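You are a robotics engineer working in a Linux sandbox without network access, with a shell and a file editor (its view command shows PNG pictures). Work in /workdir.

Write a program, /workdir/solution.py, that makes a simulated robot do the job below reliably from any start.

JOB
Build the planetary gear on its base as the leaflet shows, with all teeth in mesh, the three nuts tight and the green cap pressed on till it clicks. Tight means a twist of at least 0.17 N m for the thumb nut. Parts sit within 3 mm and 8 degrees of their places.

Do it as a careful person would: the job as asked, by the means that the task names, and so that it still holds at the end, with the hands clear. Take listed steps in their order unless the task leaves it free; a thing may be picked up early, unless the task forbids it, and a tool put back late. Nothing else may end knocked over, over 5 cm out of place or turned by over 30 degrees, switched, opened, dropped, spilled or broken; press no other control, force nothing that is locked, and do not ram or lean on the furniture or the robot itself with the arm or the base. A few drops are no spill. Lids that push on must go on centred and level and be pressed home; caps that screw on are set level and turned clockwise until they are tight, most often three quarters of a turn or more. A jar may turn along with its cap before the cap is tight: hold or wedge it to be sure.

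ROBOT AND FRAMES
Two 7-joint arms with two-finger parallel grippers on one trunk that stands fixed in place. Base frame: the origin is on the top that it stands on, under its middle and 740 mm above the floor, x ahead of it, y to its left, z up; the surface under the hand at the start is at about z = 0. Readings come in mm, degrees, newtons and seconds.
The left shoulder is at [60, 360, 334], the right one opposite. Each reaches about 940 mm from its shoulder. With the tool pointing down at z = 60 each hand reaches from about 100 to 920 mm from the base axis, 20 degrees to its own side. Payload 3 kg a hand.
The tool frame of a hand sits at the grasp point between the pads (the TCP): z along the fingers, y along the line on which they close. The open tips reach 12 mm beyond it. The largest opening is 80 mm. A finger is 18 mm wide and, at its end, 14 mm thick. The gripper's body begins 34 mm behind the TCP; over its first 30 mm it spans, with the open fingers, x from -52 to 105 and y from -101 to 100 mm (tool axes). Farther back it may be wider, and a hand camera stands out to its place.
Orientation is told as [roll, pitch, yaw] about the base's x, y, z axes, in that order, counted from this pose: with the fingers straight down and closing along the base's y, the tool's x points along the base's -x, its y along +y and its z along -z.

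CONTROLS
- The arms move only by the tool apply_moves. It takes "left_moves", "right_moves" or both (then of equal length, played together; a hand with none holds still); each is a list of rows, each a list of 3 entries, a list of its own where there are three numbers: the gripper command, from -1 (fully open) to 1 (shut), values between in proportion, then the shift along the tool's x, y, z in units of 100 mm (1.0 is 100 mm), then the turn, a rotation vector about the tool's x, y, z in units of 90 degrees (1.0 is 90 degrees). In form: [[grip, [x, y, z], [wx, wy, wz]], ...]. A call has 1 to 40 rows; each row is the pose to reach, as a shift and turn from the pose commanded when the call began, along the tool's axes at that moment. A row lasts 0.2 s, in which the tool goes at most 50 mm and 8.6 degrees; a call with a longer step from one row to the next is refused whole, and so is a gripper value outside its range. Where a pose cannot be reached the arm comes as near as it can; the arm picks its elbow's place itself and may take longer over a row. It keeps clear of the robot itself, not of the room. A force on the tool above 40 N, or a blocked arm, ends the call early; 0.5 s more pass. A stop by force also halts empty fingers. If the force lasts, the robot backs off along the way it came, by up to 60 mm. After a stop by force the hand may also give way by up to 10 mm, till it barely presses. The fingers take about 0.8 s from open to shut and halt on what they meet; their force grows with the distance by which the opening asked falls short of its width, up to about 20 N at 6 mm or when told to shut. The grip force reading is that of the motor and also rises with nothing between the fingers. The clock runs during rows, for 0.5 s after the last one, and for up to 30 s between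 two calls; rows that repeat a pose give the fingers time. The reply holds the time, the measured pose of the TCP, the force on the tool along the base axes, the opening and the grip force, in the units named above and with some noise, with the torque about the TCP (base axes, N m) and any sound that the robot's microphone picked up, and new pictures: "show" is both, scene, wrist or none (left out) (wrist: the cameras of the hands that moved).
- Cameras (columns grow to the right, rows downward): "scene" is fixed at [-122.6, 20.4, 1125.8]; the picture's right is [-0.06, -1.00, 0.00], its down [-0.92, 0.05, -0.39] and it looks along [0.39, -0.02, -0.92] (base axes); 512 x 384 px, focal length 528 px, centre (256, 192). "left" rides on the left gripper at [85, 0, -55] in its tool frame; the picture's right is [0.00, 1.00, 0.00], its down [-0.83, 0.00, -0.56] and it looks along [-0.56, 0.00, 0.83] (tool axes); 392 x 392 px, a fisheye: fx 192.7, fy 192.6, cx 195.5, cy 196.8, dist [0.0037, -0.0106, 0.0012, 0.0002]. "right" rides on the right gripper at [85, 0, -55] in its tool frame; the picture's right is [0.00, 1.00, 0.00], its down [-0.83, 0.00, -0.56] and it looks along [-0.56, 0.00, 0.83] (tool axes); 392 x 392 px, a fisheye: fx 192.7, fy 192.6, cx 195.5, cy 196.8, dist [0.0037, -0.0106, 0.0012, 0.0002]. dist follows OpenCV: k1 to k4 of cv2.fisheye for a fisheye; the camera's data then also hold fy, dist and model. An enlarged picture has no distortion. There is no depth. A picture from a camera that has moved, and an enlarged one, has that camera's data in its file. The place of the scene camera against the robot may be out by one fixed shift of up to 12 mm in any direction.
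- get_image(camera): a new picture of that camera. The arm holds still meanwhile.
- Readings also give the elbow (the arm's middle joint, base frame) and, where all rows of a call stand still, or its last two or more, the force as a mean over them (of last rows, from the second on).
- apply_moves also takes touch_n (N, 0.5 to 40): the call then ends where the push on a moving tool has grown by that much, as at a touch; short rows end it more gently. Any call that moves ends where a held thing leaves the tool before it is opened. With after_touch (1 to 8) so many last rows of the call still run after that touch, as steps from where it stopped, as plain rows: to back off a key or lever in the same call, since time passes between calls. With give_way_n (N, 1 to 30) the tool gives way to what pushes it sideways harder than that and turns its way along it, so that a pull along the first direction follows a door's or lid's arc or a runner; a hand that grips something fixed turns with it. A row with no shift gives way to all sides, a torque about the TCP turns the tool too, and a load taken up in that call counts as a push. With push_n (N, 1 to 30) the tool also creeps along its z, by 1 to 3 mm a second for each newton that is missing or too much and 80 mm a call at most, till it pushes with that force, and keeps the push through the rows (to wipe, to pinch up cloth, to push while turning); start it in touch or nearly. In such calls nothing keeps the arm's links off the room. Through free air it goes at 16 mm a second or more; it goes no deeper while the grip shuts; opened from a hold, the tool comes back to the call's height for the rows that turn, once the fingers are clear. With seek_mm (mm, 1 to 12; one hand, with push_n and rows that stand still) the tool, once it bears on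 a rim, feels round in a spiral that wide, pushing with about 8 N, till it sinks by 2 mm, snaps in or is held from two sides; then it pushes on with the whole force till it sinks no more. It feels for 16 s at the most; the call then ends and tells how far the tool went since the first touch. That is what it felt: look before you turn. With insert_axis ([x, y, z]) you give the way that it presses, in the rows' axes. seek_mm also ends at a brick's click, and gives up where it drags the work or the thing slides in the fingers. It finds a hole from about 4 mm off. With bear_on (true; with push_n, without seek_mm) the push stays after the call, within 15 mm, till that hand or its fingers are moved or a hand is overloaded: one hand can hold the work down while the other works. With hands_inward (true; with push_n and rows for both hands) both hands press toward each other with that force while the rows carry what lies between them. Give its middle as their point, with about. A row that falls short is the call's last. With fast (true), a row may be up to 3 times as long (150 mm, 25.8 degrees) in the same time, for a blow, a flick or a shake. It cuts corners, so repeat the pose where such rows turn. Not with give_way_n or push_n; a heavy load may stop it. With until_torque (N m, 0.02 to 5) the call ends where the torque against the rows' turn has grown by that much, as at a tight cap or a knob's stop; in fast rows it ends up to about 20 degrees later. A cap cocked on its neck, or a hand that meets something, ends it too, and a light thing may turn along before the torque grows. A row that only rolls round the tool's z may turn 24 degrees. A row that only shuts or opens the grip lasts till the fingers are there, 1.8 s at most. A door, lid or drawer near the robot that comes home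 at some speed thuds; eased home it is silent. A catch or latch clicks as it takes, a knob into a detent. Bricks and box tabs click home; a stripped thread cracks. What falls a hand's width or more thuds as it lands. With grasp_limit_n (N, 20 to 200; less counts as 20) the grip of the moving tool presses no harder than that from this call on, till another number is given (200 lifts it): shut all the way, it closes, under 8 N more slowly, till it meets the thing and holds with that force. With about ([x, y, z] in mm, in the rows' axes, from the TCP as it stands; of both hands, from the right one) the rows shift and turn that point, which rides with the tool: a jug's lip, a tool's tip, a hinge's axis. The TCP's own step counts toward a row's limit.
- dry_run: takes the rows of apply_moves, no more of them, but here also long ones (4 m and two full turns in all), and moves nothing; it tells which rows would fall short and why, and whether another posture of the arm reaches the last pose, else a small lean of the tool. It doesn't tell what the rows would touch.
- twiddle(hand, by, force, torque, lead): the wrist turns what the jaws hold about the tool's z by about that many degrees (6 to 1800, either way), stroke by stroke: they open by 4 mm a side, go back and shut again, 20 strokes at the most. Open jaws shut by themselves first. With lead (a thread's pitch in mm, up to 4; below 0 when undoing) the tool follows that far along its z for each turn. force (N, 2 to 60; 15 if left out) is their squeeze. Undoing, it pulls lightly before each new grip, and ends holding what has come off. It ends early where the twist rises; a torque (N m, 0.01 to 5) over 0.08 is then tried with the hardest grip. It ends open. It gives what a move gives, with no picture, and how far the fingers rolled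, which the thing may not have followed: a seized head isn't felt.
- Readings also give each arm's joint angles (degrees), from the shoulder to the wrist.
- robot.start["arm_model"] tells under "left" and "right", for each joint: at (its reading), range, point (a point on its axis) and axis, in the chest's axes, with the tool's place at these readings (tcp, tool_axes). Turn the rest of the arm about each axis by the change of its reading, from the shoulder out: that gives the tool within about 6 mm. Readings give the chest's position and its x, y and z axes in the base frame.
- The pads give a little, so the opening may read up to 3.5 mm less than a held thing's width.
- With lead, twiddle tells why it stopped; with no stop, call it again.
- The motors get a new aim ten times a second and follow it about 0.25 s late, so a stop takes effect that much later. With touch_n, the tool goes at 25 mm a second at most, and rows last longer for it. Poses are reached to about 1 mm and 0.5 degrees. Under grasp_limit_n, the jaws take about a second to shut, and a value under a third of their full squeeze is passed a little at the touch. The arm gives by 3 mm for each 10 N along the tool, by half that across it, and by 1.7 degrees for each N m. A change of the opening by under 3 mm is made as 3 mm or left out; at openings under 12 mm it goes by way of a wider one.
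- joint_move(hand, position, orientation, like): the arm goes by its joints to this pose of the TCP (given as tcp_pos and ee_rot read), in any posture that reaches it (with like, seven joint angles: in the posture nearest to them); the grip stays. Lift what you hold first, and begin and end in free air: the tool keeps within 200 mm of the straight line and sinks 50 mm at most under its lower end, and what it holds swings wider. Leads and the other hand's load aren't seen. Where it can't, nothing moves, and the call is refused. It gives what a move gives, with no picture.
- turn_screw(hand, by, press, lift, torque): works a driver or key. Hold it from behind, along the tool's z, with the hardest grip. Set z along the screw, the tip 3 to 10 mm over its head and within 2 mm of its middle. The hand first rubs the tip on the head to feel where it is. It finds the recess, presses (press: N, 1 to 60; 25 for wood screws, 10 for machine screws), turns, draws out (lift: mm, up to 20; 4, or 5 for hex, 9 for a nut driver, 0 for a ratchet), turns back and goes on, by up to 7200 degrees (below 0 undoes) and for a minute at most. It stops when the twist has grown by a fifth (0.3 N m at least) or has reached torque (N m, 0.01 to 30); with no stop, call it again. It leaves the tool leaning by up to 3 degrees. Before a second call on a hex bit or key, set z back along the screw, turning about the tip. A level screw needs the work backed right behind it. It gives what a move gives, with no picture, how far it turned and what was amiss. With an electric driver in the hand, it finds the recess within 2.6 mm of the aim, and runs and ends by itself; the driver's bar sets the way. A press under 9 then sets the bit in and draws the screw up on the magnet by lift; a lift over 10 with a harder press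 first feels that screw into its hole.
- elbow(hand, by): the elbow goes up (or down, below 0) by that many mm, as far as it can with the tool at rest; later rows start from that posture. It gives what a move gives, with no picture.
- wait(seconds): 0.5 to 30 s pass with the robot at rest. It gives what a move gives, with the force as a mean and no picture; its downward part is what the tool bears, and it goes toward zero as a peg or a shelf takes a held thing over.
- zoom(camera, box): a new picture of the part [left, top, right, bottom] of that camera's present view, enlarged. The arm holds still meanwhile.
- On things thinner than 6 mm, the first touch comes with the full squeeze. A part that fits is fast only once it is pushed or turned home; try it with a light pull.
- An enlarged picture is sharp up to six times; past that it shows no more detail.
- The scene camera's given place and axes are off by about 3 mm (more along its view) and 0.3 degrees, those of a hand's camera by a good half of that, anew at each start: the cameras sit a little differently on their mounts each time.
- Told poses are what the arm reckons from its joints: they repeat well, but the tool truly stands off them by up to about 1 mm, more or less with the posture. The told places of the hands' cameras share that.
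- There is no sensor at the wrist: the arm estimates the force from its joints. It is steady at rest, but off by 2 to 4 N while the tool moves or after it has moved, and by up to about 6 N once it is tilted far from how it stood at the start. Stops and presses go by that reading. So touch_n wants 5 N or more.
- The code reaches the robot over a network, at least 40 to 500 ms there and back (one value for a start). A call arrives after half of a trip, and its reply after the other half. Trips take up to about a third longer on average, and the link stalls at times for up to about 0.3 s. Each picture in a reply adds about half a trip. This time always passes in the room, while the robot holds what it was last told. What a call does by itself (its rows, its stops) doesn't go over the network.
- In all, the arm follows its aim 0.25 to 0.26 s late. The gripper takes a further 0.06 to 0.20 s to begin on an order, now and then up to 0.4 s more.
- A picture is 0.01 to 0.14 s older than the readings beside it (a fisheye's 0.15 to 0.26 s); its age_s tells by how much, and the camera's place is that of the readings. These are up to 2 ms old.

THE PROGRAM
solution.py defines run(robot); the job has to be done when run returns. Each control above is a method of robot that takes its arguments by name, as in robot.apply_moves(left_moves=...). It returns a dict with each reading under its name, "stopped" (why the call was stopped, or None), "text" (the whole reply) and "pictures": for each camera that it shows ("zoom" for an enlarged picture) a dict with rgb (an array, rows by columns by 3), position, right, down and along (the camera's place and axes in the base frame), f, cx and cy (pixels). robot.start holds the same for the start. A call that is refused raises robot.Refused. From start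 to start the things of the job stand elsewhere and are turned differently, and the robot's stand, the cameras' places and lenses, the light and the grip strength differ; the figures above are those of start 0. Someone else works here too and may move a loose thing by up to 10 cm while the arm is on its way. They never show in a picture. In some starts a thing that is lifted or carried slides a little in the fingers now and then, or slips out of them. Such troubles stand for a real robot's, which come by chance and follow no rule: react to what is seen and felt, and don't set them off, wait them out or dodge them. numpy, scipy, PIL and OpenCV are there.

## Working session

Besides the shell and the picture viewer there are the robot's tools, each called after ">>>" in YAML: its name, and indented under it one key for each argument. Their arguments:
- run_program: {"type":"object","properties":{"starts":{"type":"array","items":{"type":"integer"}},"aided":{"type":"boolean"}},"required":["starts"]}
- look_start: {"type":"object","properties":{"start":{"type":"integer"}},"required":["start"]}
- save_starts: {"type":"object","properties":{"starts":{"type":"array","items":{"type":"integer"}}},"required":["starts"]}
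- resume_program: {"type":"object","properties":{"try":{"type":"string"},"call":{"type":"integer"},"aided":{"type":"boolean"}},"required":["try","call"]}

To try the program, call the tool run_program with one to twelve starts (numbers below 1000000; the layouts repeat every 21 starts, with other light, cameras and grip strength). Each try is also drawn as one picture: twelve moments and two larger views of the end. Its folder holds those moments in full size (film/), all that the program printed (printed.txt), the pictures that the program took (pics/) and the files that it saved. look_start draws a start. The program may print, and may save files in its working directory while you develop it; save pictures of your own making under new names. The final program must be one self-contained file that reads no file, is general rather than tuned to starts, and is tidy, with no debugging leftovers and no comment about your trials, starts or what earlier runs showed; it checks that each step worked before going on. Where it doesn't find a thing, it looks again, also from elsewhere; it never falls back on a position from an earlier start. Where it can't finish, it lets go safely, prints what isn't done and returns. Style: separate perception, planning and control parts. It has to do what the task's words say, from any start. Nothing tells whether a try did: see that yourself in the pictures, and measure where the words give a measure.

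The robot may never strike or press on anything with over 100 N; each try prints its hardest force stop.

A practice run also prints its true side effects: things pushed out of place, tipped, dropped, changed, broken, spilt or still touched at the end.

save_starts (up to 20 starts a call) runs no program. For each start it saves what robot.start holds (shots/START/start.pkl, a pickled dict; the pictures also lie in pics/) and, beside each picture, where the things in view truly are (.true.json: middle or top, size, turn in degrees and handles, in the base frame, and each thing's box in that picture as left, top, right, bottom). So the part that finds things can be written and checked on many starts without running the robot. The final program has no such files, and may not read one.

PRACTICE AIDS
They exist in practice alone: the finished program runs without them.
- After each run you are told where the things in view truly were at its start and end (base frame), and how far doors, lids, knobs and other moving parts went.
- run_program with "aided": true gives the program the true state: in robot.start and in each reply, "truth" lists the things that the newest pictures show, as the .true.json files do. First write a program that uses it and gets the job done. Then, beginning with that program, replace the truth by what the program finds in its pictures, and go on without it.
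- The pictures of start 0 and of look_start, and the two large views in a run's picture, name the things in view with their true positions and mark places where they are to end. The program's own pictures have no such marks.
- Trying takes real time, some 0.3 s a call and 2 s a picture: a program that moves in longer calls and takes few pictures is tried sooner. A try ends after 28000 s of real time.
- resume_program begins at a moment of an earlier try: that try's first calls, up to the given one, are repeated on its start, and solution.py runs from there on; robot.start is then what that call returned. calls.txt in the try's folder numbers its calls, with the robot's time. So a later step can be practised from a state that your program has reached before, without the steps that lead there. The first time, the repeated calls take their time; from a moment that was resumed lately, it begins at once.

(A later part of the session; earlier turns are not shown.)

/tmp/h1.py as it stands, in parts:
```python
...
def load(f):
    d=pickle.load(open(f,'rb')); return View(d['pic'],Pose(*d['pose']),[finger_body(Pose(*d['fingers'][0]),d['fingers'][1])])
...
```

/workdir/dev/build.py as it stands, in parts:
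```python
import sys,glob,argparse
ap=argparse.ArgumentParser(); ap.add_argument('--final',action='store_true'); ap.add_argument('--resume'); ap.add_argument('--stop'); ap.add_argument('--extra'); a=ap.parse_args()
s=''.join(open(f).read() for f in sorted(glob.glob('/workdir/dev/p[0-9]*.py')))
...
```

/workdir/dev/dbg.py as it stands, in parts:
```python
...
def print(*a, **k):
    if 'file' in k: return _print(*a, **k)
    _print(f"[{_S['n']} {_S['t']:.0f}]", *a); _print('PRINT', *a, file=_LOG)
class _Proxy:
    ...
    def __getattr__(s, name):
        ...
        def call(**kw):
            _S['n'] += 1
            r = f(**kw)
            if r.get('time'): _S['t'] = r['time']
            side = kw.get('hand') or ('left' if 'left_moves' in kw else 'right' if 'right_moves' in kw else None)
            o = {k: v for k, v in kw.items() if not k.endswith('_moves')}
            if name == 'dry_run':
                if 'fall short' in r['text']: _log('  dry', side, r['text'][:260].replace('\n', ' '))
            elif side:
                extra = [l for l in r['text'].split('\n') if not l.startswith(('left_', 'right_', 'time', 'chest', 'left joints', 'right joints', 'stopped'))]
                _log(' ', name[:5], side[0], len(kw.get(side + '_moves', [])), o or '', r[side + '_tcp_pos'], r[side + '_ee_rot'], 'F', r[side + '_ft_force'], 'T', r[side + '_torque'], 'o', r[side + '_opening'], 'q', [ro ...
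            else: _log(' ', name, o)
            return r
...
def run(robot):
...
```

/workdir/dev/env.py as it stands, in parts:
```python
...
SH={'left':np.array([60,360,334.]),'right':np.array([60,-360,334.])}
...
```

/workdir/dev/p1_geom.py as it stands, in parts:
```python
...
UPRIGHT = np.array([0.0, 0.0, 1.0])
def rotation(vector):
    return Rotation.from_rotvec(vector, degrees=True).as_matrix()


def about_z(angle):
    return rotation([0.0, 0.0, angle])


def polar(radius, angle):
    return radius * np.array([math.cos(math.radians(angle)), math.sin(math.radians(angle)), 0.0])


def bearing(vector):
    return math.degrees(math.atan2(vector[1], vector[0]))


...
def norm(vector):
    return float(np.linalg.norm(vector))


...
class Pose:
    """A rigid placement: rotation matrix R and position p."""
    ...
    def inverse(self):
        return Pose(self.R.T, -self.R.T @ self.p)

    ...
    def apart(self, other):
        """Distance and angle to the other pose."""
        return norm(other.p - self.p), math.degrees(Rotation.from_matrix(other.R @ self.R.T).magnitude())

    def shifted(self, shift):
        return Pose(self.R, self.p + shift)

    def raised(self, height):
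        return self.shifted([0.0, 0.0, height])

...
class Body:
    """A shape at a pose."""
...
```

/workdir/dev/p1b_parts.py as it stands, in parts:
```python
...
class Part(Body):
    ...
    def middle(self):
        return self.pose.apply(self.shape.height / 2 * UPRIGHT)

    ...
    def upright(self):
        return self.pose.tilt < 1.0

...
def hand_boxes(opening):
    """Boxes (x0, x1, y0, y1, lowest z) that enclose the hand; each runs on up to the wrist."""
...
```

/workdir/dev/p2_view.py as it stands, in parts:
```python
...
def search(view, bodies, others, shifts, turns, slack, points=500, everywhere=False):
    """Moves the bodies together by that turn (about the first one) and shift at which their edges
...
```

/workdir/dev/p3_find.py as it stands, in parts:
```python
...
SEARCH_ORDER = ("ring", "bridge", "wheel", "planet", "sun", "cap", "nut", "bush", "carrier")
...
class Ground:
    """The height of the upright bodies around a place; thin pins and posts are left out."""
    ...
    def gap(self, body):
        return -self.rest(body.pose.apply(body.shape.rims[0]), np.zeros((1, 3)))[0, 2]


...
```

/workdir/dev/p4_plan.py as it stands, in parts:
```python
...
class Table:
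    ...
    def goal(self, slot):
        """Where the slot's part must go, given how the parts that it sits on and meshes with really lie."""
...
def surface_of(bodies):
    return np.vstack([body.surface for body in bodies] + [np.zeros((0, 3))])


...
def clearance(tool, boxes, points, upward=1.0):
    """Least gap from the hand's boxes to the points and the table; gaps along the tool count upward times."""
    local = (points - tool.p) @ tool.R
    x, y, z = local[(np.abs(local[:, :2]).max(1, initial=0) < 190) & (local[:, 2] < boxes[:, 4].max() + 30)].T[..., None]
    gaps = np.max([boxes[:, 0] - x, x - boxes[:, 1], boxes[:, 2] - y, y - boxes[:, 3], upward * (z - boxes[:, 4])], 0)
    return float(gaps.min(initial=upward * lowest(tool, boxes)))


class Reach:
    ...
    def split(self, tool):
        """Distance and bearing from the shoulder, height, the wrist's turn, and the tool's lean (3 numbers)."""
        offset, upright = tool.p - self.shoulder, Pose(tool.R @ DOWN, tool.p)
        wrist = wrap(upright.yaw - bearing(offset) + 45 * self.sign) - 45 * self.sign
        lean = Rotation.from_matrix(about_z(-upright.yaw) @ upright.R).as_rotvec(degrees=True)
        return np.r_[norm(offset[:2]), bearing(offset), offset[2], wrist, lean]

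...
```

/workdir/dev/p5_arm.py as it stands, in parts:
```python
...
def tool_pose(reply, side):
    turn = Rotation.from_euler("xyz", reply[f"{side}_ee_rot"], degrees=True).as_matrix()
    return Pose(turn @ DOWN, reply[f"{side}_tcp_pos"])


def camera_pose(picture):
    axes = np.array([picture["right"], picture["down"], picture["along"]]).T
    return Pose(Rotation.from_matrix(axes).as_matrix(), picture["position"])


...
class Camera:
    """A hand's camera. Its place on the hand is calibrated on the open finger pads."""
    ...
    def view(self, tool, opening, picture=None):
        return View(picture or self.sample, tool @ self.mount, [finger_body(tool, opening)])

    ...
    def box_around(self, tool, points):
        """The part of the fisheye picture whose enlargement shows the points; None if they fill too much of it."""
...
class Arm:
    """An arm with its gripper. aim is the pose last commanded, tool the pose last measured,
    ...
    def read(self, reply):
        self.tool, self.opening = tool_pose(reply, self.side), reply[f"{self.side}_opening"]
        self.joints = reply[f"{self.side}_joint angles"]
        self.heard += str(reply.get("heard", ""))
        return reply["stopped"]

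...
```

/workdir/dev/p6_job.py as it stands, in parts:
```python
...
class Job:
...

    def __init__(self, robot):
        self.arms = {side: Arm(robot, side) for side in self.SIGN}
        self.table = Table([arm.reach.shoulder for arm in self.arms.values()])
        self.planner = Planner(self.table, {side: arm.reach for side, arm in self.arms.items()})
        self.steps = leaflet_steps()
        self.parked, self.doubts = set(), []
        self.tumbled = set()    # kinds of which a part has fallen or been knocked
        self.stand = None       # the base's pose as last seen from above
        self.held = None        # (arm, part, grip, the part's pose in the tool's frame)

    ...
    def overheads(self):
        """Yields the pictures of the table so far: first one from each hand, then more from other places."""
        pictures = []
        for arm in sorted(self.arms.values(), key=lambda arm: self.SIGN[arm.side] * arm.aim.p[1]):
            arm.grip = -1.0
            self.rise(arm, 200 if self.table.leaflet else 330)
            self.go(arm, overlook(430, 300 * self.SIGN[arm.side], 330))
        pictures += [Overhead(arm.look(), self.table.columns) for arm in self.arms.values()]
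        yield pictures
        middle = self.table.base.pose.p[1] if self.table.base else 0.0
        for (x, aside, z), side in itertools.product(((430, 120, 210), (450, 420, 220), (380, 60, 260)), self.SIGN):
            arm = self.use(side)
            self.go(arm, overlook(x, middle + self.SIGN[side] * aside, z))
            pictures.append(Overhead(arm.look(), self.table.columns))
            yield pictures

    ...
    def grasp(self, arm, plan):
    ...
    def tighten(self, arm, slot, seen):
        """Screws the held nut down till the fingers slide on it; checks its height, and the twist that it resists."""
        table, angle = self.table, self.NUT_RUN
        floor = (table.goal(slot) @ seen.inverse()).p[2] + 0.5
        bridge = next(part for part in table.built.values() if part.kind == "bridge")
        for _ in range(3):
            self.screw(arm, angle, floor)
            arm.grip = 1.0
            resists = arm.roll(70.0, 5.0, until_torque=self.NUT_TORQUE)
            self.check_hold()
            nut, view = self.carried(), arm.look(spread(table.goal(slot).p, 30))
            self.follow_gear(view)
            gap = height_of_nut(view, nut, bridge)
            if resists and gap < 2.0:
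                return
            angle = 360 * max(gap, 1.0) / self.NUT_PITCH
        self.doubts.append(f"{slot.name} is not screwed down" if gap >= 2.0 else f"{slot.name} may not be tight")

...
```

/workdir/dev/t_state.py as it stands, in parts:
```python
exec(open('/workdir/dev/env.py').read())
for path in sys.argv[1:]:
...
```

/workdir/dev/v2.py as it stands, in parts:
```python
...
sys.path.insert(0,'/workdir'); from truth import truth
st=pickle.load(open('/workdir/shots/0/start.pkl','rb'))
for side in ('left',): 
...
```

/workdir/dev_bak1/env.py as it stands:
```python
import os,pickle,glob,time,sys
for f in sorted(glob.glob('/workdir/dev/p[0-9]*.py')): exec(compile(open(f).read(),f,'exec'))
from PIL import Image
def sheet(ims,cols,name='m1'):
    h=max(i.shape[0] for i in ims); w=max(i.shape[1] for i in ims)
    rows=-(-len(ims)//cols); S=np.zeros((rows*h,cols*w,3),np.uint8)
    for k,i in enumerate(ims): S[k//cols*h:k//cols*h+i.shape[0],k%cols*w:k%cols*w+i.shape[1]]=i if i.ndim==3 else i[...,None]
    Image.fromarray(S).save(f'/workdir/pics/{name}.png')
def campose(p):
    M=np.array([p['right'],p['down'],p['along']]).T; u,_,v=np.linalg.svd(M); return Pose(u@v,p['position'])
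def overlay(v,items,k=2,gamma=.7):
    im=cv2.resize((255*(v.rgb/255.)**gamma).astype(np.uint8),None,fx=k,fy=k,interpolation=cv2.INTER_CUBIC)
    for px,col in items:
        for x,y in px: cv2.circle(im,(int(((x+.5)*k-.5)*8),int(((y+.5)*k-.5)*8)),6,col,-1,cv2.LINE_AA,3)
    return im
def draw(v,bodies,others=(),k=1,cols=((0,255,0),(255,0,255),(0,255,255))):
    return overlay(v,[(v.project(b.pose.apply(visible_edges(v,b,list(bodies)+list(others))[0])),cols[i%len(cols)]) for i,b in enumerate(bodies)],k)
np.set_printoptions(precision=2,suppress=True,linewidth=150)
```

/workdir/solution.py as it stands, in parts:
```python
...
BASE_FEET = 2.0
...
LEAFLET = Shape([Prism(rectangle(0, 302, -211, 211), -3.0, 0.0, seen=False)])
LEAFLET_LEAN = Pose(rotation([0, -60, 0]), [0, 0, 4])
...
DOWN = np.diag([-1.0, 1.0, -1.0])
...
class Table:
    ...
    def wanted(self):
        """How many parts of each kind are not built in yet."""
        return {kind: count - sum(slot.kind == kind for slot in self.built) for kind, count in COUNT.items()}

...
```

```bash
cd /workdir/dev; cat > /tmp/lay.py <<'EOF'
import glob,pickle,re
out={}
for r in sorted(glob.glob('/workdir/runs/01[2-9]*')):
    S=sorted(glob.glob(r+'/S*.pkl'))
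    if not S: continue
    d=pickle.load(open(S[0],'rb'))
    if len(d['loose'])==19:
        s=int(re.findall(r'start(\d+)',r)[0])%21; out[s]={k:d[k] for k in('base','leaflet','loose')}
        print(r,s,d['base'][1].round(),d['leaflet'][1],[p[1][:2].round().tolist() for k,p in d['loose'] if k=='nut'])
pickle.dump(out,open('/workdir/dev/layouts.pkl','wb')); print(sorted(out))
EOF
python3 /tmp/lay.py
```

```text
/workdir/runs/012_start0 0 [295.  -7.   2.] [524.  -5.   4.] [[578.0, -417.0], [386.0, 441.0], [426.0, 87.0]]
/workdir/runs/012_start1 1 [294.  -6.   2.] [520.  -5.   4.] [[491.0, 415.0], [380.0, 102.0], [492.0, -464.0]]
/workdir/runs/012_start9 9 [295.  92.   2.] [520.  90.   4.] [[437.0, 267.0], [398.0, -418.0], [377.0, 529.0]]
/workdir/runs/016_start13 13 [295.  -9.   2.] [504. -15.   4.] [[464.0, 110.0], [368.0, 462.0], [548.0, -457.0]]
/workdir/runs/017_start25 4 [ 295. -110.    1.] [500. -95.   4.] [[423.0, -70.0], [360.0, 306.0], [445.0, -596.0]]
/workdir/runs/017_start29 8 [ 294. -110.    2.] [516. -75.   4.] [[471.0, -134.0], [360.0, 311.0], [484.0, -550.0]]
/workdir/runs/017_start31 10 [296. -10.   2.] [504.  15.   4.] [[378.0, 419.0], [380.0, -343.0], [409.0, 35.0]]
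/workdir/runs/017_start39 18 [295. -10.   1.] [504. -10.   4.] [[467.0, 342.0], [313.0, 107.0], [468.0, -432.0]]
[0, 1, 4, 8, 9, 10, 13, 18]
```

```bash
cd /workdir/dev; cat > /tmp/lay.py <<'EOF'
exec(open('/workdir/dev/env.py').read())
import re,ast
out={}
for r in sorted(glob.glob('/workdir/runs/01[2-9]*')):
    try: L=[l for l in open(r+'/log.txt') if 'SURVEY' in l]
    except OSError: continue
    if not L: continue
    m=re.search(r'base \[(.*?)\] yaw (\S+).*leaflet \[(.*?)\] (\[.*\])',L[0]); f=lambda t:np.array([float(x) for x in t.split()])
    loose=ast.literal_eval(m[4])
    if len(loose)!=19: print(r,'only',len(loose)); continue
    s=int(re.findall(r'start(\d+)',r)[0])%21; b=f(m[1]); b[2]=BASE_FEET
    P=lambda p:(p.R,p.p)
    out[s]=dict(base=P(Pose.upright(b,float(m[2]))),leaflet=P(LEAFLET_LEAN.shifted(f(m[3])-[0,0,4])),loose=[(k,P(Pose.upright([*p,0],y))) for k,p,y in loose])
    print(r,s,b,[p for k,p,y in loose if k=='nut'])
pickle.dump(out,open('/workdir/dev/layouts.pkl','wb')); print(sorted(out))
EOF
python3 /tmp/lay.py
cat > mock.py <<'EOF'
# offline run of the job's control flow with truth in place of the cameras
exec(open('/workdir/dev/env.py').read())
import argparse,traceback
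ap=argparse.ArgumentParser(); ap.add_argument('layouts',type=int,nargs='+'); ap.add_argument('--slip',type=float,default=0); ap.add_argument('--seed',type=int,default=0); ap.add_argument('--tumble',type=float,default=.3); ap.add_argument('-v',action='store_true'); A=ap.parse_args()
LAY=pickle.load(open('/workdir/dev/layouts.pkl','rb'))
START=pickle.load(open('/workdir/shots/0/start.pkl','rb'))
def say(*a):
    if A.v: print('   ',*a,flush=True)
class Robot:
    class Refused(Exception): pass
    def __init__(s,lay,rng):
        s.start=START; s.rng=rng; s.tool={k:tool_pose(START,k) for k in SH}; s.open={k:80. for k in SH}; s.held=None; s.t=0; s.calls=0; s.worst=(99,'')
        s.base=Part('base',Pose(*lay['base'])); s.leaflet=Body(LEAFLET,Pose(*lay['leaflet'])); s.parts=[Part(k,Pose(*p)) for k,p in lay['loose']]; s.job=None; s.slip_in=None
    def reply(s,stopped=None,**more):
        r=dict(stopped=stopped,text='',time=s.t,**more)
        for k in SH:
            r[k+'_tcp_pos']=s.tool[k].p.tolist(); r[k+'_ee_rot']=Rotation.from_matrix(s.tool[k].R@DOWN).as_euler('xyz',degrees=True).tolist(); r[k+'_opening']=s.open[k]; r[k+'_joint angles']=[0,0,20,0,0,0,s.roll if hasattr(s,'roll') else 0]
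        return r
    def land(s,part,tumble):
        others=[s.base]+[p for p in s.parts if p is not part]; m=part.middle
        if tumble:
            tilt={'bush':[0,90],'carrier':[15,25],'ring':[10],'bridge':[12],'planet':[20,141,180],'sun':[25,127],'nut':[90,180],'wheel':[90,180],'cap':[90,180]}[part.kind]
            R=rotation(polar(s.rng.choice(tilt),s.rng.uniform(0,360)))@about_z(part.pose.yaw)
        else:
            t=part.pose.tilt; rests={'planet':[(100,0),(181,141)],'sun':[(75,0),(181,127)],'nut':[(65,0),(125,90),(181,180)],'wheel':[(30,0),(110,53),(181,180)],'cap':[(35,0),(115,90),(181,180)],'bush':[(70,0),(110,90),(181,0)]}.get(part.kind,[(181,0)])
            new=next(v for lim,v in rests if t<lim)
            R=rotation(polar(new,bearing(part.pose.R[:,2])+90))@about_z(part.pose.yaw)
        part.pose=Pose(R,m-R@(part.shape.height/2*UPRIGHT)); g=Ground(others,m,130); part.pose=part.pose.raised(-g.gap(part))
        if part.pose.tilt<1: part.pose=Pose.upright(part.pose.p,part.pose.yaw)
        say('landed',part.kind,part.middle.round(),'tilt',round(part.pose.tilt))
    def apply_moves(s,**kw):
        side='left' if 'left_moves' in kw else 'right'; rows=kw[side+'_moves']; s.calls+=1; s.t+=1+.2*len(rows)
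        assert 1<=len(rows)<=40; start=last=s.job.arms[side].aim
        for n,(g,p,w) in enumerate(rows):
            assert -1<=g<=1,g
            pose=start@Pose(rotation(np.array(w)*90),np.array(p)*100); d,a=last.apart(pose)
            roll=d<1 and abs((last.R.T@pose.R)[2,2]-1)<1e-6
            assert d<=50 and a<=(24 if roll else 8.6),(d,a)
            last=s.tool[side]=pose
            if s.held and s.held[0]==side:
                part=s.held[1]; part.pose=pose@s.held[2]
                if g<1:
                    slot=getattr(s,'slot',None)
                    if not(slot and part.kind=='nut'):
                        if not slot: s.land(part,False)
                        else: part.pose=Pose.upright([*part.pose.p[:2],s.job.table.goal(slot).p[2]],part.pose.yaw)
                    else: part.pose=s.job.table.goal(slot)
                    s.held=None
                elif s.slip_in is not None and d>10:
                    s.slip_in-=1
                    if s.slip_in<0:
                        s.slip_in=s.held=None; s.open[side]=0; say('SLIP',part.kind,part.middle.round()); s.land(part,s.rng.random()<A.tumble); return s.reply('the held thing left the tool')
            if g<1: s.open[side]=40*(1-g)
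            elif not s.held and s.open[side]>0:
                plan=s.plan; true=min([p for p in s.parts if p.kind==plan.part.kind],key=lambda p:norm(p.middle-plan.part.middle))
                if s.job.held and s.job.held[1].kind=='nut' or norm(true.middle-plan.part.middle)<4 and pose.apart(plan.grasp)[0]<3:
                    if s.job.held: true=min([p for p in s.parts if p.kind=='nut'],key=lambda p:norm(p.middle-pose.p))
                    elif s.rng.random()<A.slip: s.slip_in=s.rng.integers(1,12)
                    else: s.slip_in=None
                    s.held=(side,true,pose.inverse()@true.pose); s.open[side]=plan.grip.width-1
                else: s.open[side]=0
            if d>8:
                pts=surface_of([s.base,s.leaflet]+[p for p in s.parts if not(s.held and p is s.held[1]) and norm(p.pose.p-pose.p)<300]+s.job.table.columns)
                c=clearance(pose,hand_boxes(s.open[side]),pts)
                if c<s.worst[0]: s.worst=(round(c,1),s.what,pose.p.round())
            if 'touch_n' in kw and s.held and s.held[1].kind=='nut' and getattr(s,'slot',None) and s.held[1].pose.p[2]<86: return s.reply('touch')
        return s.reply('torque' if 'until_torque' in kw else None,heard='click' if 'push_n' in kw else '')
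    def dry_run(s,**kw): return dict(text='')
    def joint_move(s,**kw): return s.reply()
def cam_init(self,robot,side):
    self.robot,self.side,self.sample=robot,side,START['pictures'][side]; self.mount=tool_pose(START,side).inverse()@camera_pose(self.sample)
Camera.__init__=cam_init
def cam_look(self,tool,opening,points=None):
    if points is not None: self.box_around(tool,points)
    self.robot.t+=.6; return self.view(tool,opening)
Camera.look=cam_look
Overhead=lambda view,blockers:view
find_base=lambda o:Part('base',R.base.pose)
find_leaflet=lambda o:R.leaflet
def find_parts(o,base,known,wanted,strictness=1):
    out=[]
    for k in SEARCH_ORDER:
        c=[p for p in R.parts if p.kind==k and p.pose.p[2]<45 and not(norm((p.pose.p-base.pose.p)[:2])<80) and not any(getattr(b,'kind','')==k and norm(b.middle-p.middle)<8 for b in known)]
        out+=[Part(k,Pose.upright(p.middle*[1,1,0],p.pose.yaw)) for p in c[:wanted[k]]]
    return out
def twin(part,others=()): return min([p for p in R.parts if p.kind==part.kind],key=lambda p:norm((p.middle-part.middle)[:2])+999*any(getattr(b,'kind','')==p.kind and norm(b.middle-p.middle)<8 for b in others))
def locate_loose(view,part,others):
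    t=twin(part)
    if norm(t.middle-part.middle)>12 or not t.upright: return .3
    part.pose=t.pose; return .9
def locate_fallen(views,part,others,span):
    t=twin(part,others); say('hunt',part.kind,span,len(views),[v.pose.p.round() for v in views])
    if norm((t.middle-part.middle)[:2])>span: return .2
    part.pose=t.pose; return .8
def locate_held(view,part,tool): part.pose=R.held[1].pose; return .9,False
def locate_gear(view,base,built,others,doubt=2.5): return {b:.9 for b in [base,*built]}
height_of_nut=lambda *a:0.
Arm.roll_room=lambda self:np.array([-140.,140.])
def wrap_(name,g):
    f=getattr(Job,name); setattr(Job,name,lambda *a,**k:g(f,*a,**k))
def _init(f,self,robot): robot.job=self; robot.what='start'; f(self,robot)
wrap_('__init__',_init)
def _grasp(f,self,arm,plan):
    R.plan=plan; R.slot=None; R.what=plan.slot.name if plan.slot else 'relay '+plan.part.kind; R.log.append(R.what if not plan.slot else '')
    say(R.what,plan.side,f'cost {plan.cost:.1f} lean {plan.grip.lean} part tilt {plan.part.pose.tilt:.0f} -> {plan.goal.tilt:.0f}',plan.grasp.p.round(),plan.release.p.round()); f(self,arm,plan)
wrap_('grasp',_grasp)
def _insert(f,self,plan):
    R.slot=plan.slot
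    try: return f(self,plan)
    except Trouble: R.slot=None; raise
wrap_('insert',_insert)
for s in A.layouts:
    R=Robot(LAY[s],np.random.default_rng(A.seed*100+s)); R.log=[]; t0=time.time(); print('== layout',s,flush=True)
    try: run(R)
    except Exception: traceback.print_exc()
    print(f'   sim {R.t:.0f}s calls {R.calls} cpu {time.time()-t0:.0f} worst',R.worst,[l for l in R.log if l],flush=True)
EOF
timeout 550 python3 mock.py 10 -v
```

```text
/workdir/runs/012_start0 0 [295.    -7.27   2.25] [[578.0, -417.0], [386.0, 441.0], [426.0, 87.0]]
/workdir/runs/012_start1 1 [294.    -6.37   2.25] [[491.0, 415.0], [380.0, 102.0], [492.0, -464.0]]
/workdir/runs/012_start9 9 [295.    91.58   2.25] [[437.0, 267.0], [398.0, -418.0], [377.0, 529.0]]
/workdir/runs/014_start9 only 8
/workdir/runs/016_start13 13 [295.    -6.66   2.25] [[464.0, 110.0], [368.0, 462.0], [548.0, -457.0]]
/workdir/runs/016_start14 14 [295.   -10.89   2.25] [[454.0, 399.0], [437.0, -461.0], [407.0, 13.0]]
/workdir/runs/017_start25 4 [ 293.   -108.19    2.25] [[423.0, -70.0], [360.0, 306.0], [445.0, -596.0]]
/workdir/runs/017_start29 8 [ 293.   -106.      2.25] [[471.0, -134.0], [360.0, 311.0], [484.0, -550.0]]
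/workdir/runs/017_start31 10 [297.    -9.51   2.25] [[378.0, 419.0], [380.0, -343.0], [409.0, 35.0]]
/workdir/runs/017_start39 18 [292.    -7.36   2.25] [[467.0, 342.0], [313.0, 107.0], [468.0, -432.0]]
[0, 1, 4, 8, 9, 10, 13, 14, 18]
== layout 10
    bush left cost 6.2 lean 0.0 part tilt 0 -> 0 [436. 198.  14.] [297. -10.  28.]
    carrier 1 left cost 6.2 lean 0.0 part tilt 0 -> 0 [343. 227.  23.] [288.   6.  46.]
    ring 1 right cost 7.9 lean 0 part tilt 0 -> 0 [ 314. -156.   27.] [351.  16.  41.]
    planet 1c right cost 6.0 lean 0.0 part tilt 0 -> 0 [ 363. -443.   24.] [315. -41.  53.]
    planet 1a left cost 7.5 lean 0.0 part tilt 0 -> 0 [350. 362.  24.] [315.  22.  53.]
    relay planet right cost 6.4 lean 20 part tilt 0 -> 0 [ 314. -345.   27.] [ 380. -270.   27.]
    landed planet [ 380. -270.    9.] tilt 0
    planet 1b right cost 4.8 lean 0.0 part tilt 0 -> 0 [ 380. -270.   24.] [261. -10.  53.]
    sun 1 right cost 4.2 lean 0.0 part tilt 0 -> 0 [ 500. -464.   33.] [297. -10.  61.]
    carrier 2 right cost 3.3 lean 0.0 part tilt 0 -> 0 [ 455. -115.   23.] [315. -10.  71.]
    ring 2 right cost 10.1 lean 0 part tilt 0 -> 0 [223. 167.  27.] [351. -35.  66.]
    relay planet right cost 9.5 lean 36 part tilt 0 -> 0 [ 248. -301.   27.] [ 360. -229.   27.]
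    landed planet [ 360. -230.    9.] tilt 0
    planet 2c right cost 4.9 lean 0.0 part tilt 0 -> 0 [ 360. -230.   24.] [315. -41.  78.]
    relay planet left cost 9.8 lean 44 part tilt 0 -> 0 [253. 353.  27.] [382. 351.  27.]
    landed planet [380. 350.   9.] tilt 0
    planet 2a left cost 5.5 lean 0.0 part tilt 0 -> 0 [380. 350.  24.] [315.  22.  78.]
    relay planet left cost 14.0 lean 51 part tilt 0 -> 0 [174. 431.  27.] [363. 512.  27.]
    landed planet [360. 510.   9.] tilt 0
    planet 2b left cost 5.0 lean 0.0 part tilt 0 -> 0 [360. 510.  24.] [261. -10.  78.]
    sun 2 left cost 4.6 lean 0.0 part tilt 0 -> 0 [499. 272.  33.] [297. -10.  86.]
    bridge right cost 5.6 lean 0.0 part tilt 0 -> 0 [ 466. -352.   21.] [280. -39.  85.]
    nut a left cost 3.8 lean 0.0 part tilt 0 -> 0 [378. 419.  17.] [371. -10.  96.]
    nut c right cost 4.0 lean 0.0 part tilt 0 -> 0 [ 380. -343.   17.] [260. -74.  96.]
    relay nut left cost 10.8 lean 12 part tilt 0 -> 0 [409.  35.  19.] [440. 130.  19.]
    landed nut [440. 130.   7.] tilt 0
    nut b left cost 3.4 lean 0.0 part tilt 0 -> 0 [440. 130.  17.] [260.  55.  96.]
    wheel left cost 2.9 lean 0.0 part tilt 0 -> 0 [502. 356.  30.] [297. -10. 103.]
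    cap left cost 4.3 lean 0.0 part tilt 0 -> 0 [425. 410.  20.] [297. -10. 115.]
The gear is built.
   sim 1088s calls 421 cpu 53 worst (3.5, 'carrier 1', array([288.,   6.,  60.])) ['relay planet', 'relay planet', 'relay planet', 'relay planet', 'relay nut']
```

```bash
cd /workdir/dev; (timeout 560 python3 mock.py 0 1 4 8 --slip 0.25 --tumble 0.5 -v > /tmp/m1.txt 2>&1 &) ; timeout 560 python3 mock.py 9 13 14 18 --slip 0.25 --tumble 0.5 -v > /tmp/m2.txt 2>&1; sleep 15; cat /tmp/m1.txt /tmp/m2.txt | grep -v "part tilt 0 -> 0\|hunt.* 6.0 " | cut -c1-190
```

```text
== layout 0
    SLIP ring [ 217. -144.   48.]
    landed ring [ 217. -144.   12.] tilt 0
Trouble: the left arm was stopped: the held thing left the tool.
    hunt ring 70.0 2 [array([ 197., -170.,  215.]), array([ 317., -152.,  215.])]
    landed planet [ 360. -227.    9.] tilt 0
    landed planet [340. 193.   9.] tilt 0
    landed planet [340. 193.   9.] tilt 0
    SLIP planet [343. 179.  39.]
    landed planet [343. 179.   9.] tilt 0
Trouble: the left arm was stopped: the held thing left the tool.
    hunt planet 70.0 2 [array([281., 253., 215.]), array([401., 252., 215.])]
    SLIP sun [324.  20.  74.]
    landed sun [324.  20.  58.] tilt 0
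Trouble: the left arm was stopped: the held thing left the tool.
    hunt sun 70.0 2 [array([317., 136., 215.]), array([433., 106., 215.])]
    SLIP planet [ 207. -277.   50.]
    landed planet [ 207. -277.    9.] tilt 0
Trouble: the right arm was stopped: the held thing left the tool.
    hunt planet 70.0 2 [array([ 264., -244.,  215.]), array([ 380., -278.,  215.])]
    landed planet [ 340. -187.    9.] tilt 0
    landed planet [380. 313.   9.] tilt 0
    landed planet [ 360. -487.    9.] tilt 0
    SLIP nut [396. 400.  37.]
    landed nut [396. 400.   7.] tilt 0
Trouble: the left arm was stopped: the held thing left the tool.
    hunt nut 70.0 2 [array([303., 438., 215.]), array([391., 519., 215.])]
The gear is built.
   sim 1343s calls 514 cpu 58 worst (-18.9, 'relay planet', array([371., 178.,  51.])) ['relay planet', 'relay planet', 'relay planet', 'relay planet', 'relay planet', 'relay planet', 'relay
== layout 1
    SLIP ring [294.  -6. 120.]
    landed ring [294.  -6.  35.] tilt 10
Trouble: the right arm was stopped: the held thing left the tool.
    hunt ring 70.0 2 [array([ 262., -113.,  215.]), array([373., -64., 215.])]
    ring 1 right cost 11.0 lean 0 part tilt 10 -> 0 [247. -37.  58.] [246. -40.  41.]
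    landed planet [380. 394.   9.] tilt 0
    landed planet [ 380. -446.    9.] tilt 0
    SLIP planet [ 310. -402.   58.]
    landed planet [ 310. -402.   13.] tilt 141
Trouble: the right arm was stopped: the held thing left the tool.
    hunt planet 70.0 2 [array([ 292., -392.,  215.]), array([ 364., -490.,  215.])]
    relay planet right cost 55.7 lean 30 part tilt 141 -> 87 [ 308. -403.   28.] [ 378. -438.   28.]
    landed planet [ 380. -425.    9.] tilt 0
    hunt planet 25.0 2 [array([ 295., -430.,  215.]), array([ 385., -511.,  215.])]
    landed planet [380. 374.   9.] tilt 0
    SLIP nut [285. 103.  77.]
    landed nut [285. 103.   7.] tilt 0
Trouble: the left arm was stopped: the held thing left the tool.
    hunt nut 70.0 2 [array([281., 179., 215.]), array([253.,  63., 215.])]
    landed nut [300. 134.   7.] tilt 0
The gear is built.
   sim 1292s calls 487 cpu 47 worst (3.5, 'carrier 1', array([285.,   9.,  60.])) ['relay planet', 'relay planet', 'relay planet', 'relay planet', 'relay planet', 'relay nut']
== layout 4
    SLIP planet [ 378. -263.   47.]
    landed planet [ 378. -263.   13.] tilt 141
Trouble: the right arm was stopped: the held thing left the tool.
    hunt planet 70.0 2 [array([ 298., -355.,  215.]), array([ 347., -244.,  215.])]
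    relay planet right cost 64.7 lean -12 part tilt 141 -> 99 [ 381. -262.   26.] [ 410. -286.   29.]
    landed planet [ 399. -288.    9.] tilt 0
    hunt planet 25.0 2 [array([ 322., -327.,  215.]), array([ 361., -212.,  215.])]
    landed planet [ 260. -628.    9.] tilt 0
    landed ring [460. 392.  12.] tilt 0
    landed planet [400. 372.   9.] tilt 0
    SLIP planet [344.  -1.  82.]
    landed planet [344.  -1.   9.] tilt 0
Trouble: the left arm was stopped: the held thing left the tool.
    hunt planet 70.0 2 [array([318., 127., 215.]), array([433.,  95., 215.])]
    landed planet [ 340. -528.    9.] tilt 0
    SLIP planet [251. 122.  58.]
    landed planet [251. 122.  13.] tilt 141
Trouble: the left arm was stopped: the held thing left the tool.
    hunt planet 70.0 2 [array([205., 175., 215.]), array([324., 161., 215.])]
    relay planet left cost 56.5 lean -12 part tilt 141 -> 84 [251. 119.  26.] [271. 108.  26.]
    landed planet [259. 112.   9.] tilt 0
    hunt planet 25.0 2 [array([226., 188., 215.]), array([183.,  76., 215.])]
    SLIP sun [419. 205.  54.]
    landed sun [419. 205.  12.] tilt 0
Trouble: the left arm was stopped: the held thing left the tool.
    hunt sun 70.0 2 [array([373., 272., 215.]), array([491., 293., 215.])]
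The gear is built.
   sim 1356s calls 512 cpu 46 worst (1.0, 'relay ring', array([419., 435.,  36.])) ['relay planet', 'relay planet', 'relay ring', 'relay planet', 'relay planet', 'relay planet', 'relay plane
== layout 8
    SLIP ring [ 316. -439.  101.]
    landed ring [ 316. -439.   26.] tilt 10
Trouble: the right arm was stopped: the held thing left the tool.
    hunt ring 70.0 2 [array([ 293., -384.,  215.]), array([ 368., -479.,  215.])]
    ring 2 right cost 8.7 lean 0 part tilt 10 -> 0 [ 361. -479.   33.] [ 347. -131.   66.]
    SLIP ring [ 349. -252.   94.]
    landed ring [ 349. -252.   28.] tilt 10
Trouble: the right arm was stopped: the held thing left the tool.
    hunt ring 70.0 2 [array([ 297., -335.,  215.]), array([ 337., -221.,  215.])]
    ring 2 right cost 8.6 lean 10 part tilt 10 -> 0 [ 397. -283.   47.] [ 348. -129.   64.]
    landed planet [380. 394.   9.] tilt 0
    landed planet [ 280. -606.    9.] tilt 0
    SLIP sun [301. -63.  98.]
    landed sun [301. -63.  88.] tilt 25
Trouble: the left arm was stopped: the held thing left the tool.
    hunt sun 70.0 2 [array([279.,  81., 215.]), array([387.,  29., 215.])]
    sun 2 left cost 9.0 lean 0.0 part tilt 25 -> 0 [302. -72. 106.] [ 293. -106.   86.]
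    SLIP wheel [385.  96.  44.]
    landed wheel [385.  96.  14.] tilt 180
Trouble: the left arm was stopped: the held thing left the tool.
    hunt wheel 70.0 2 [array([353., 212., 215.]), array([472., 210., 215.])]
    relay wheel left cost 67.0 lean -24 part tilt 180 -> 99 [385.  96.  18.] [384. 125.  28.]
    landed wheel [382. 129.  19.] tilt 53
    hunt wheel 25.0 2 [array([329., 194., 215.]), array([448., 182., 215.])]
    relay wheel left cost 5.4 lean 51 part tilt 53 -> 0 [377. 140.  33.] [381. 131.  32.]
    landed wheel [380. 134.  14.] tilt 0
The gear is built.
   sim 1271s calls 481 cpu 33 worst (2.1, 'ring 2', array([ 349., -127.,   79.])) ['relay ring', 'relay planet', 'relay planet', 'relay wheel', 'relay wheel']
== layout 9
    landed planet [ 380. -328.    9.] tilt 0
    landed planet [380. 452.   9.] tilt 0
    SLIP sun [295.  92.  74.]
    landed sun [295.  92.  47.] tilt 25
Trouble: the left arm was stopped: the held thing left the tool.
    hunt sun 70.0 2 [array([373., 173., 215.]), array([254., 171., 215.])]
    sun 1 left cost 11.4 lean 0.0 part tilt 25 -> 0 [298.  84.  65.] [295.  92.  61.]
    landed planet [ 360. -248.    9.] tilt 0
    landed planet [ 300. -148.    9.] tilt 0
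    landed planet [380. 432.   9.] tilt 0
    landed sun [ 380. -328.   12.] tilt 0
    landed wheel [380. 332.  14.] tilt 0
The gear is built.
   sim 1155s calls 451 cpu 35 worst (3.5, 'carrier 1', array([286., 107.,  60.])) ['relay planet', 'relay planet', 'relay planet', 'relay planet', 'relay planet', 'relay sun', 'relay wheel']
== layout 13
    SLIP planet [259.  -7. 115.]
    landed planet [259.  -7.  37.] tilt 0
Trouble: the right arm was stopped: the held thing left the tool.
    hunt planet 70.0 2 [array([247., -63., 215.]), array([352.,  -1., 215.])]
    landed planet [380. 393.   9.] tilt 0
    landed ring [200. 193.  12.] tilt 0
    landed planet [ 380. -287.    9.] tilt 0
    SLIP planet [ 273. -338.   58.]
    landed planet [ 273. -338.    9.] tilt 0
Trouble: the right arm was stopped: the held thing left the tool.
    hunt planet 70.0 2 [array([ 283., -290.,  215.]), array([ 390., -347.,  215.])]
    landed planet [ 380. -287.    9.] tilt 0
    SLIP planet [ 352. -165.   40.]
    landed planet [ 352. -165.    9.] tilt 0
Trouble: the right arm was stopped: the held thing left the tool.
    hunt planet 70.0 2 [array([ 304., -278.,  215.]), array([ 319., -158.,  215.])]
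    landed planet [380. 393.   9.] tilt 0
    SLIP sun [ 413. -156.   42.]
    landed sun [ 413. -156.   12.] tilt 0
Trouble: the right arm was stopped: the held thing left the tool.
    hunt sun 70.0 2 [array([ 365., -265.,  215.]), array([ 385., -146.,  215.])]
    SLIP bridge [ 342. -117.  114.]
    landed bridge [ 342. -117.   78.] tilt 0
Trouble: the right arm was stopped: the held thing left the tool.
    hunt bridge 70.0 2 [array([ 313., -220.,  215.]), array([307., -99., 215.])]
    SLIP nut [440.  33.  47.]
    landed nut [440.  33.   7.] tilt 0
Trouble: the left arm was stopped: the held thing left the tool.
    hunt nut 70.0 2 [array([403., 147., 215.]), array([522., 137., 215.])]
    SLIP wheel [531. 256.  56.]
    landed wheel [531. 256.  14.] tilt 0
Trouble: the left arm was stopped: the held thing left the tool.
    hunt wheel 70.0 2 [array([482., 311., 215.]), array([594., 353., 215.])]
The gear is built.
   sim 1396s calls 535 cpu 55 worst (3.5, 'carrier 1', array([286., -22.,  60.])) ['relay planet', 'relay ring', 'relay planet', 'relay planet', 'relay planet', 'relay planet']
== layout 14
    landed planet [ 360. -231.    9.] tilt 0
    landed planet [380. 349.   9.] tilt 0
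    SLIP planet [384. 336.  39.]
    landed planet [384. 336.   9.] tilt 0
Trouble: the left arm was stopped: the held thing left the tool.
    hunt planet 70.0 2 [array([299., 374., 215.]), array([405., 430., 215.])]
    landed planet [ 340. -531.    9.] tilt 0
    SLIP planet [ 417. -252.   47.]
    landed planet [ 417. -252.    9.] tilt 0
Trouble: the right arm was stopped: the held thing left the tool.
    hunt planet 70.0 2 [array([ 341., -347.,  215.]), array([ 389., -236.,  215.])]
    landed planet [ 340. -531.    9.] tilt 0
    SLIP nut [410.  24.  44.]
    landed nut [410.  24.   7.] tilt 0
Trouble: the left arm was stopped: the held thing left the tool.
    hunt nut 70.0 2 [array([365.,  86., 215.]), array([480.,  55., 215.])]
    SLIP nut [416.  59.  40.]
    landed nut [416.  59.   7.] tilt 180
Trouble: the left arm was stopped: the held thing left the tool.
    hunt nut 70.0 2 [array([366., 102., 215.]), array([483.,  74., 215.])]
    relay nut left cost 78.5 lean 30 part tilt 180 -> 126 [416.  59.  16.] [452. 129.  20.]
    landed nut [460. 129.   7.] tilt 180
    hunt nut 25.0 2 [array([400., 189., 215.]), array([520., 189., 215.])]
    relay nut left cost 76.8 lean -24 part tilt 180 -> 126 [460. 129.  16.] [407. 145.  19.]
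    landed nut [400. 149.   7.] tilt 180
    hunt nut 25.0 2 [array([342., 211., 215.]), array([338.,  91., 215.])]
    relay nut left cost 73.7 lean -24 part tilt 180 -> 111 [400. 149.  16.] [385. 182.  17.]
    landed nut [380. 189.  12.] tilt 90
    hunt nut 25.0 2 [array([318., 247., 215.]), array([438., 251., 215.])]
    relay nut left cost 29.7 lean -12 part tilt 90 -> 33 [379. 191.  23.] [347. 185.  17.]
    landed nut [340. 189.   7.] tilt 0
    hunt nut 25.0 2 [array([282., 250., 215.]), array([401., 248., 215.])]
    SLIP wheel [318.  66. 120.]
    landed wheel [318.  66.  62.] tilt 0
Trouble: the left arm was stopped: the held thing left the tool.
    hunt wheel 70.0 2 [array([283., 180., 215.]), array([399., 153., 215.])]
    SLIP cap [411. 134.  41.]
    landed cap [411. 134.  11.] tilt 90
Trouble: the left arm was stopped: the held thing left the tool.
    hunt cap 70.0 2 [array([368., 248., 215.]), array([381., 129., 215.])]
    relay cap left cost 31.4 lean -24 part tilt 90 -> 36 [408. 133.  22.] [387. 165.  19.]
    landed cap [380. 169.  11.] tilt 90
    hunt cap 25.0 2 [array([321., 229., 215.]), array([441., 228., 215.])]
    relay cap left cost 29.2 lean -12 part tilt 90 -> 33 [378. 170.  21.] [384. 182.  18.]
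    landed cap [380. 189.   8.] tilt 0
    hunt cap 25.0 2 [array([318., 247., 215.]), array([322., 127., 215.])]
The gear is built.
   sim 1630s calls 613 cpu 109 worst (-3.6, 'relay nut', array([356., 180.,  27.])) ['relay planet', 'relay planet', 'relay planet', 'relay planet', 'relay nut', 'relay nut', 'relay nut', 'r
== layout 18
    landed planet [ 360. -207.    9.] tilt 0
    landed planet [360. 493.   9.] tilt 0
    SLIP sun [328. -82.  74.]
    landed sun [328. -82.  41.] tilt 127
Trouble: the right arm was stopped: the held thing left the tool.
    hunt sun 70.0 2 [array([ 292., -204.,  215.]), array([276., -84., 215.])]
    relay sun right cost 64.0 lean 15 part tilt 127 -> 97 [331. -77.  56.] [ 348. -203.   30.]
    landed sun [ 337. -209.   14.] tilt 127
    hunt sun 25.0 2 [array([ 278., -265.,  215.]), array([ 282., -144.,  215.])]
    relay sun right cost 48.4 lean -12 part tilt 127 -> 70 [ 342. -206.   27.] [ 350. -202.   25.]
    landed sun [ 337. -209.   12.] tilt 0
    hunt sun 25.0 2 [array([ 278., -265.,  215.]), array([ 282., -144.,  215.])]
    landed planet [ 380. -467.    9.] tilt 0
    SLIP planet [ 340. -527.   58.]
    landed planet [ 340. -527.    9.] tilt 0
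Trouble: the right arm was stopped: the held thing left the tool.
    hunt planet 70.0 2 [array([ 251., -502.,  215.]), array([ 358., -446.,  215.])]
    SLIP planet [ 391. -284.   39.]
    landed planet [ 391. -284.   24.] tilt 0
Trouble: the right arm was stopped: the held thing left the tool.
    hunt planet 70.0 2 [array([ 317., -373.,  215.]), array([ 375., -266.,  215.])]
    SLIP planet [ 357. -162.   40.]
    landed planet [ 357. -162.    9.] tilt 0
Trouble: the right arm was stopped: the held thing left the tool.
    hunt planet 70.0 2 [array([ 306., -276.,  215.]), array([ 320., -156.,  215.])]
    landed planet [360. 493.   9.] tilt 0
    landed nut [340. 133.   7.] tilt 0
    SLIP wheel [505. 231.  96.]
    landed wheel [505. 231.  26.] tilt 90
Trouble: the left arm was stopped: the held thing left the tool.
    hunt wheel 70.0 2 [array([460., 290., 215.]), array([616., 275., 215.])]
    relay wheel left cost 54.8 lean -24 part tilt 90 -> 90 [511. 225.  37.] [522. 271.  37.]
    landed wheel [516. 277.  19.] tilt 53
    hunt wheel 25.0 2 [array([439., 313., 215.]), array([570., 341., 215.])]
    relay wheel left cost 19.8 lean 15 part tilt 53 -> 14 [520. 272.  35.] [534. 294.  33.]
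    landed wheel [539. 293.  14.] tilt 0
    hunt wheel 25.0 2 [array([461., 326., 215.]), array([572., 371., 215.])]
The gear is built.
   sim 1477s calls 564 cpu 51 worst (1.1, 'relay sun', array([ 359., -197.,   35.])) ['relay planet', 'relay planet', 'relay sun', 'relay sun', 'relay planet', 'relay planet', 'relay planet'
```

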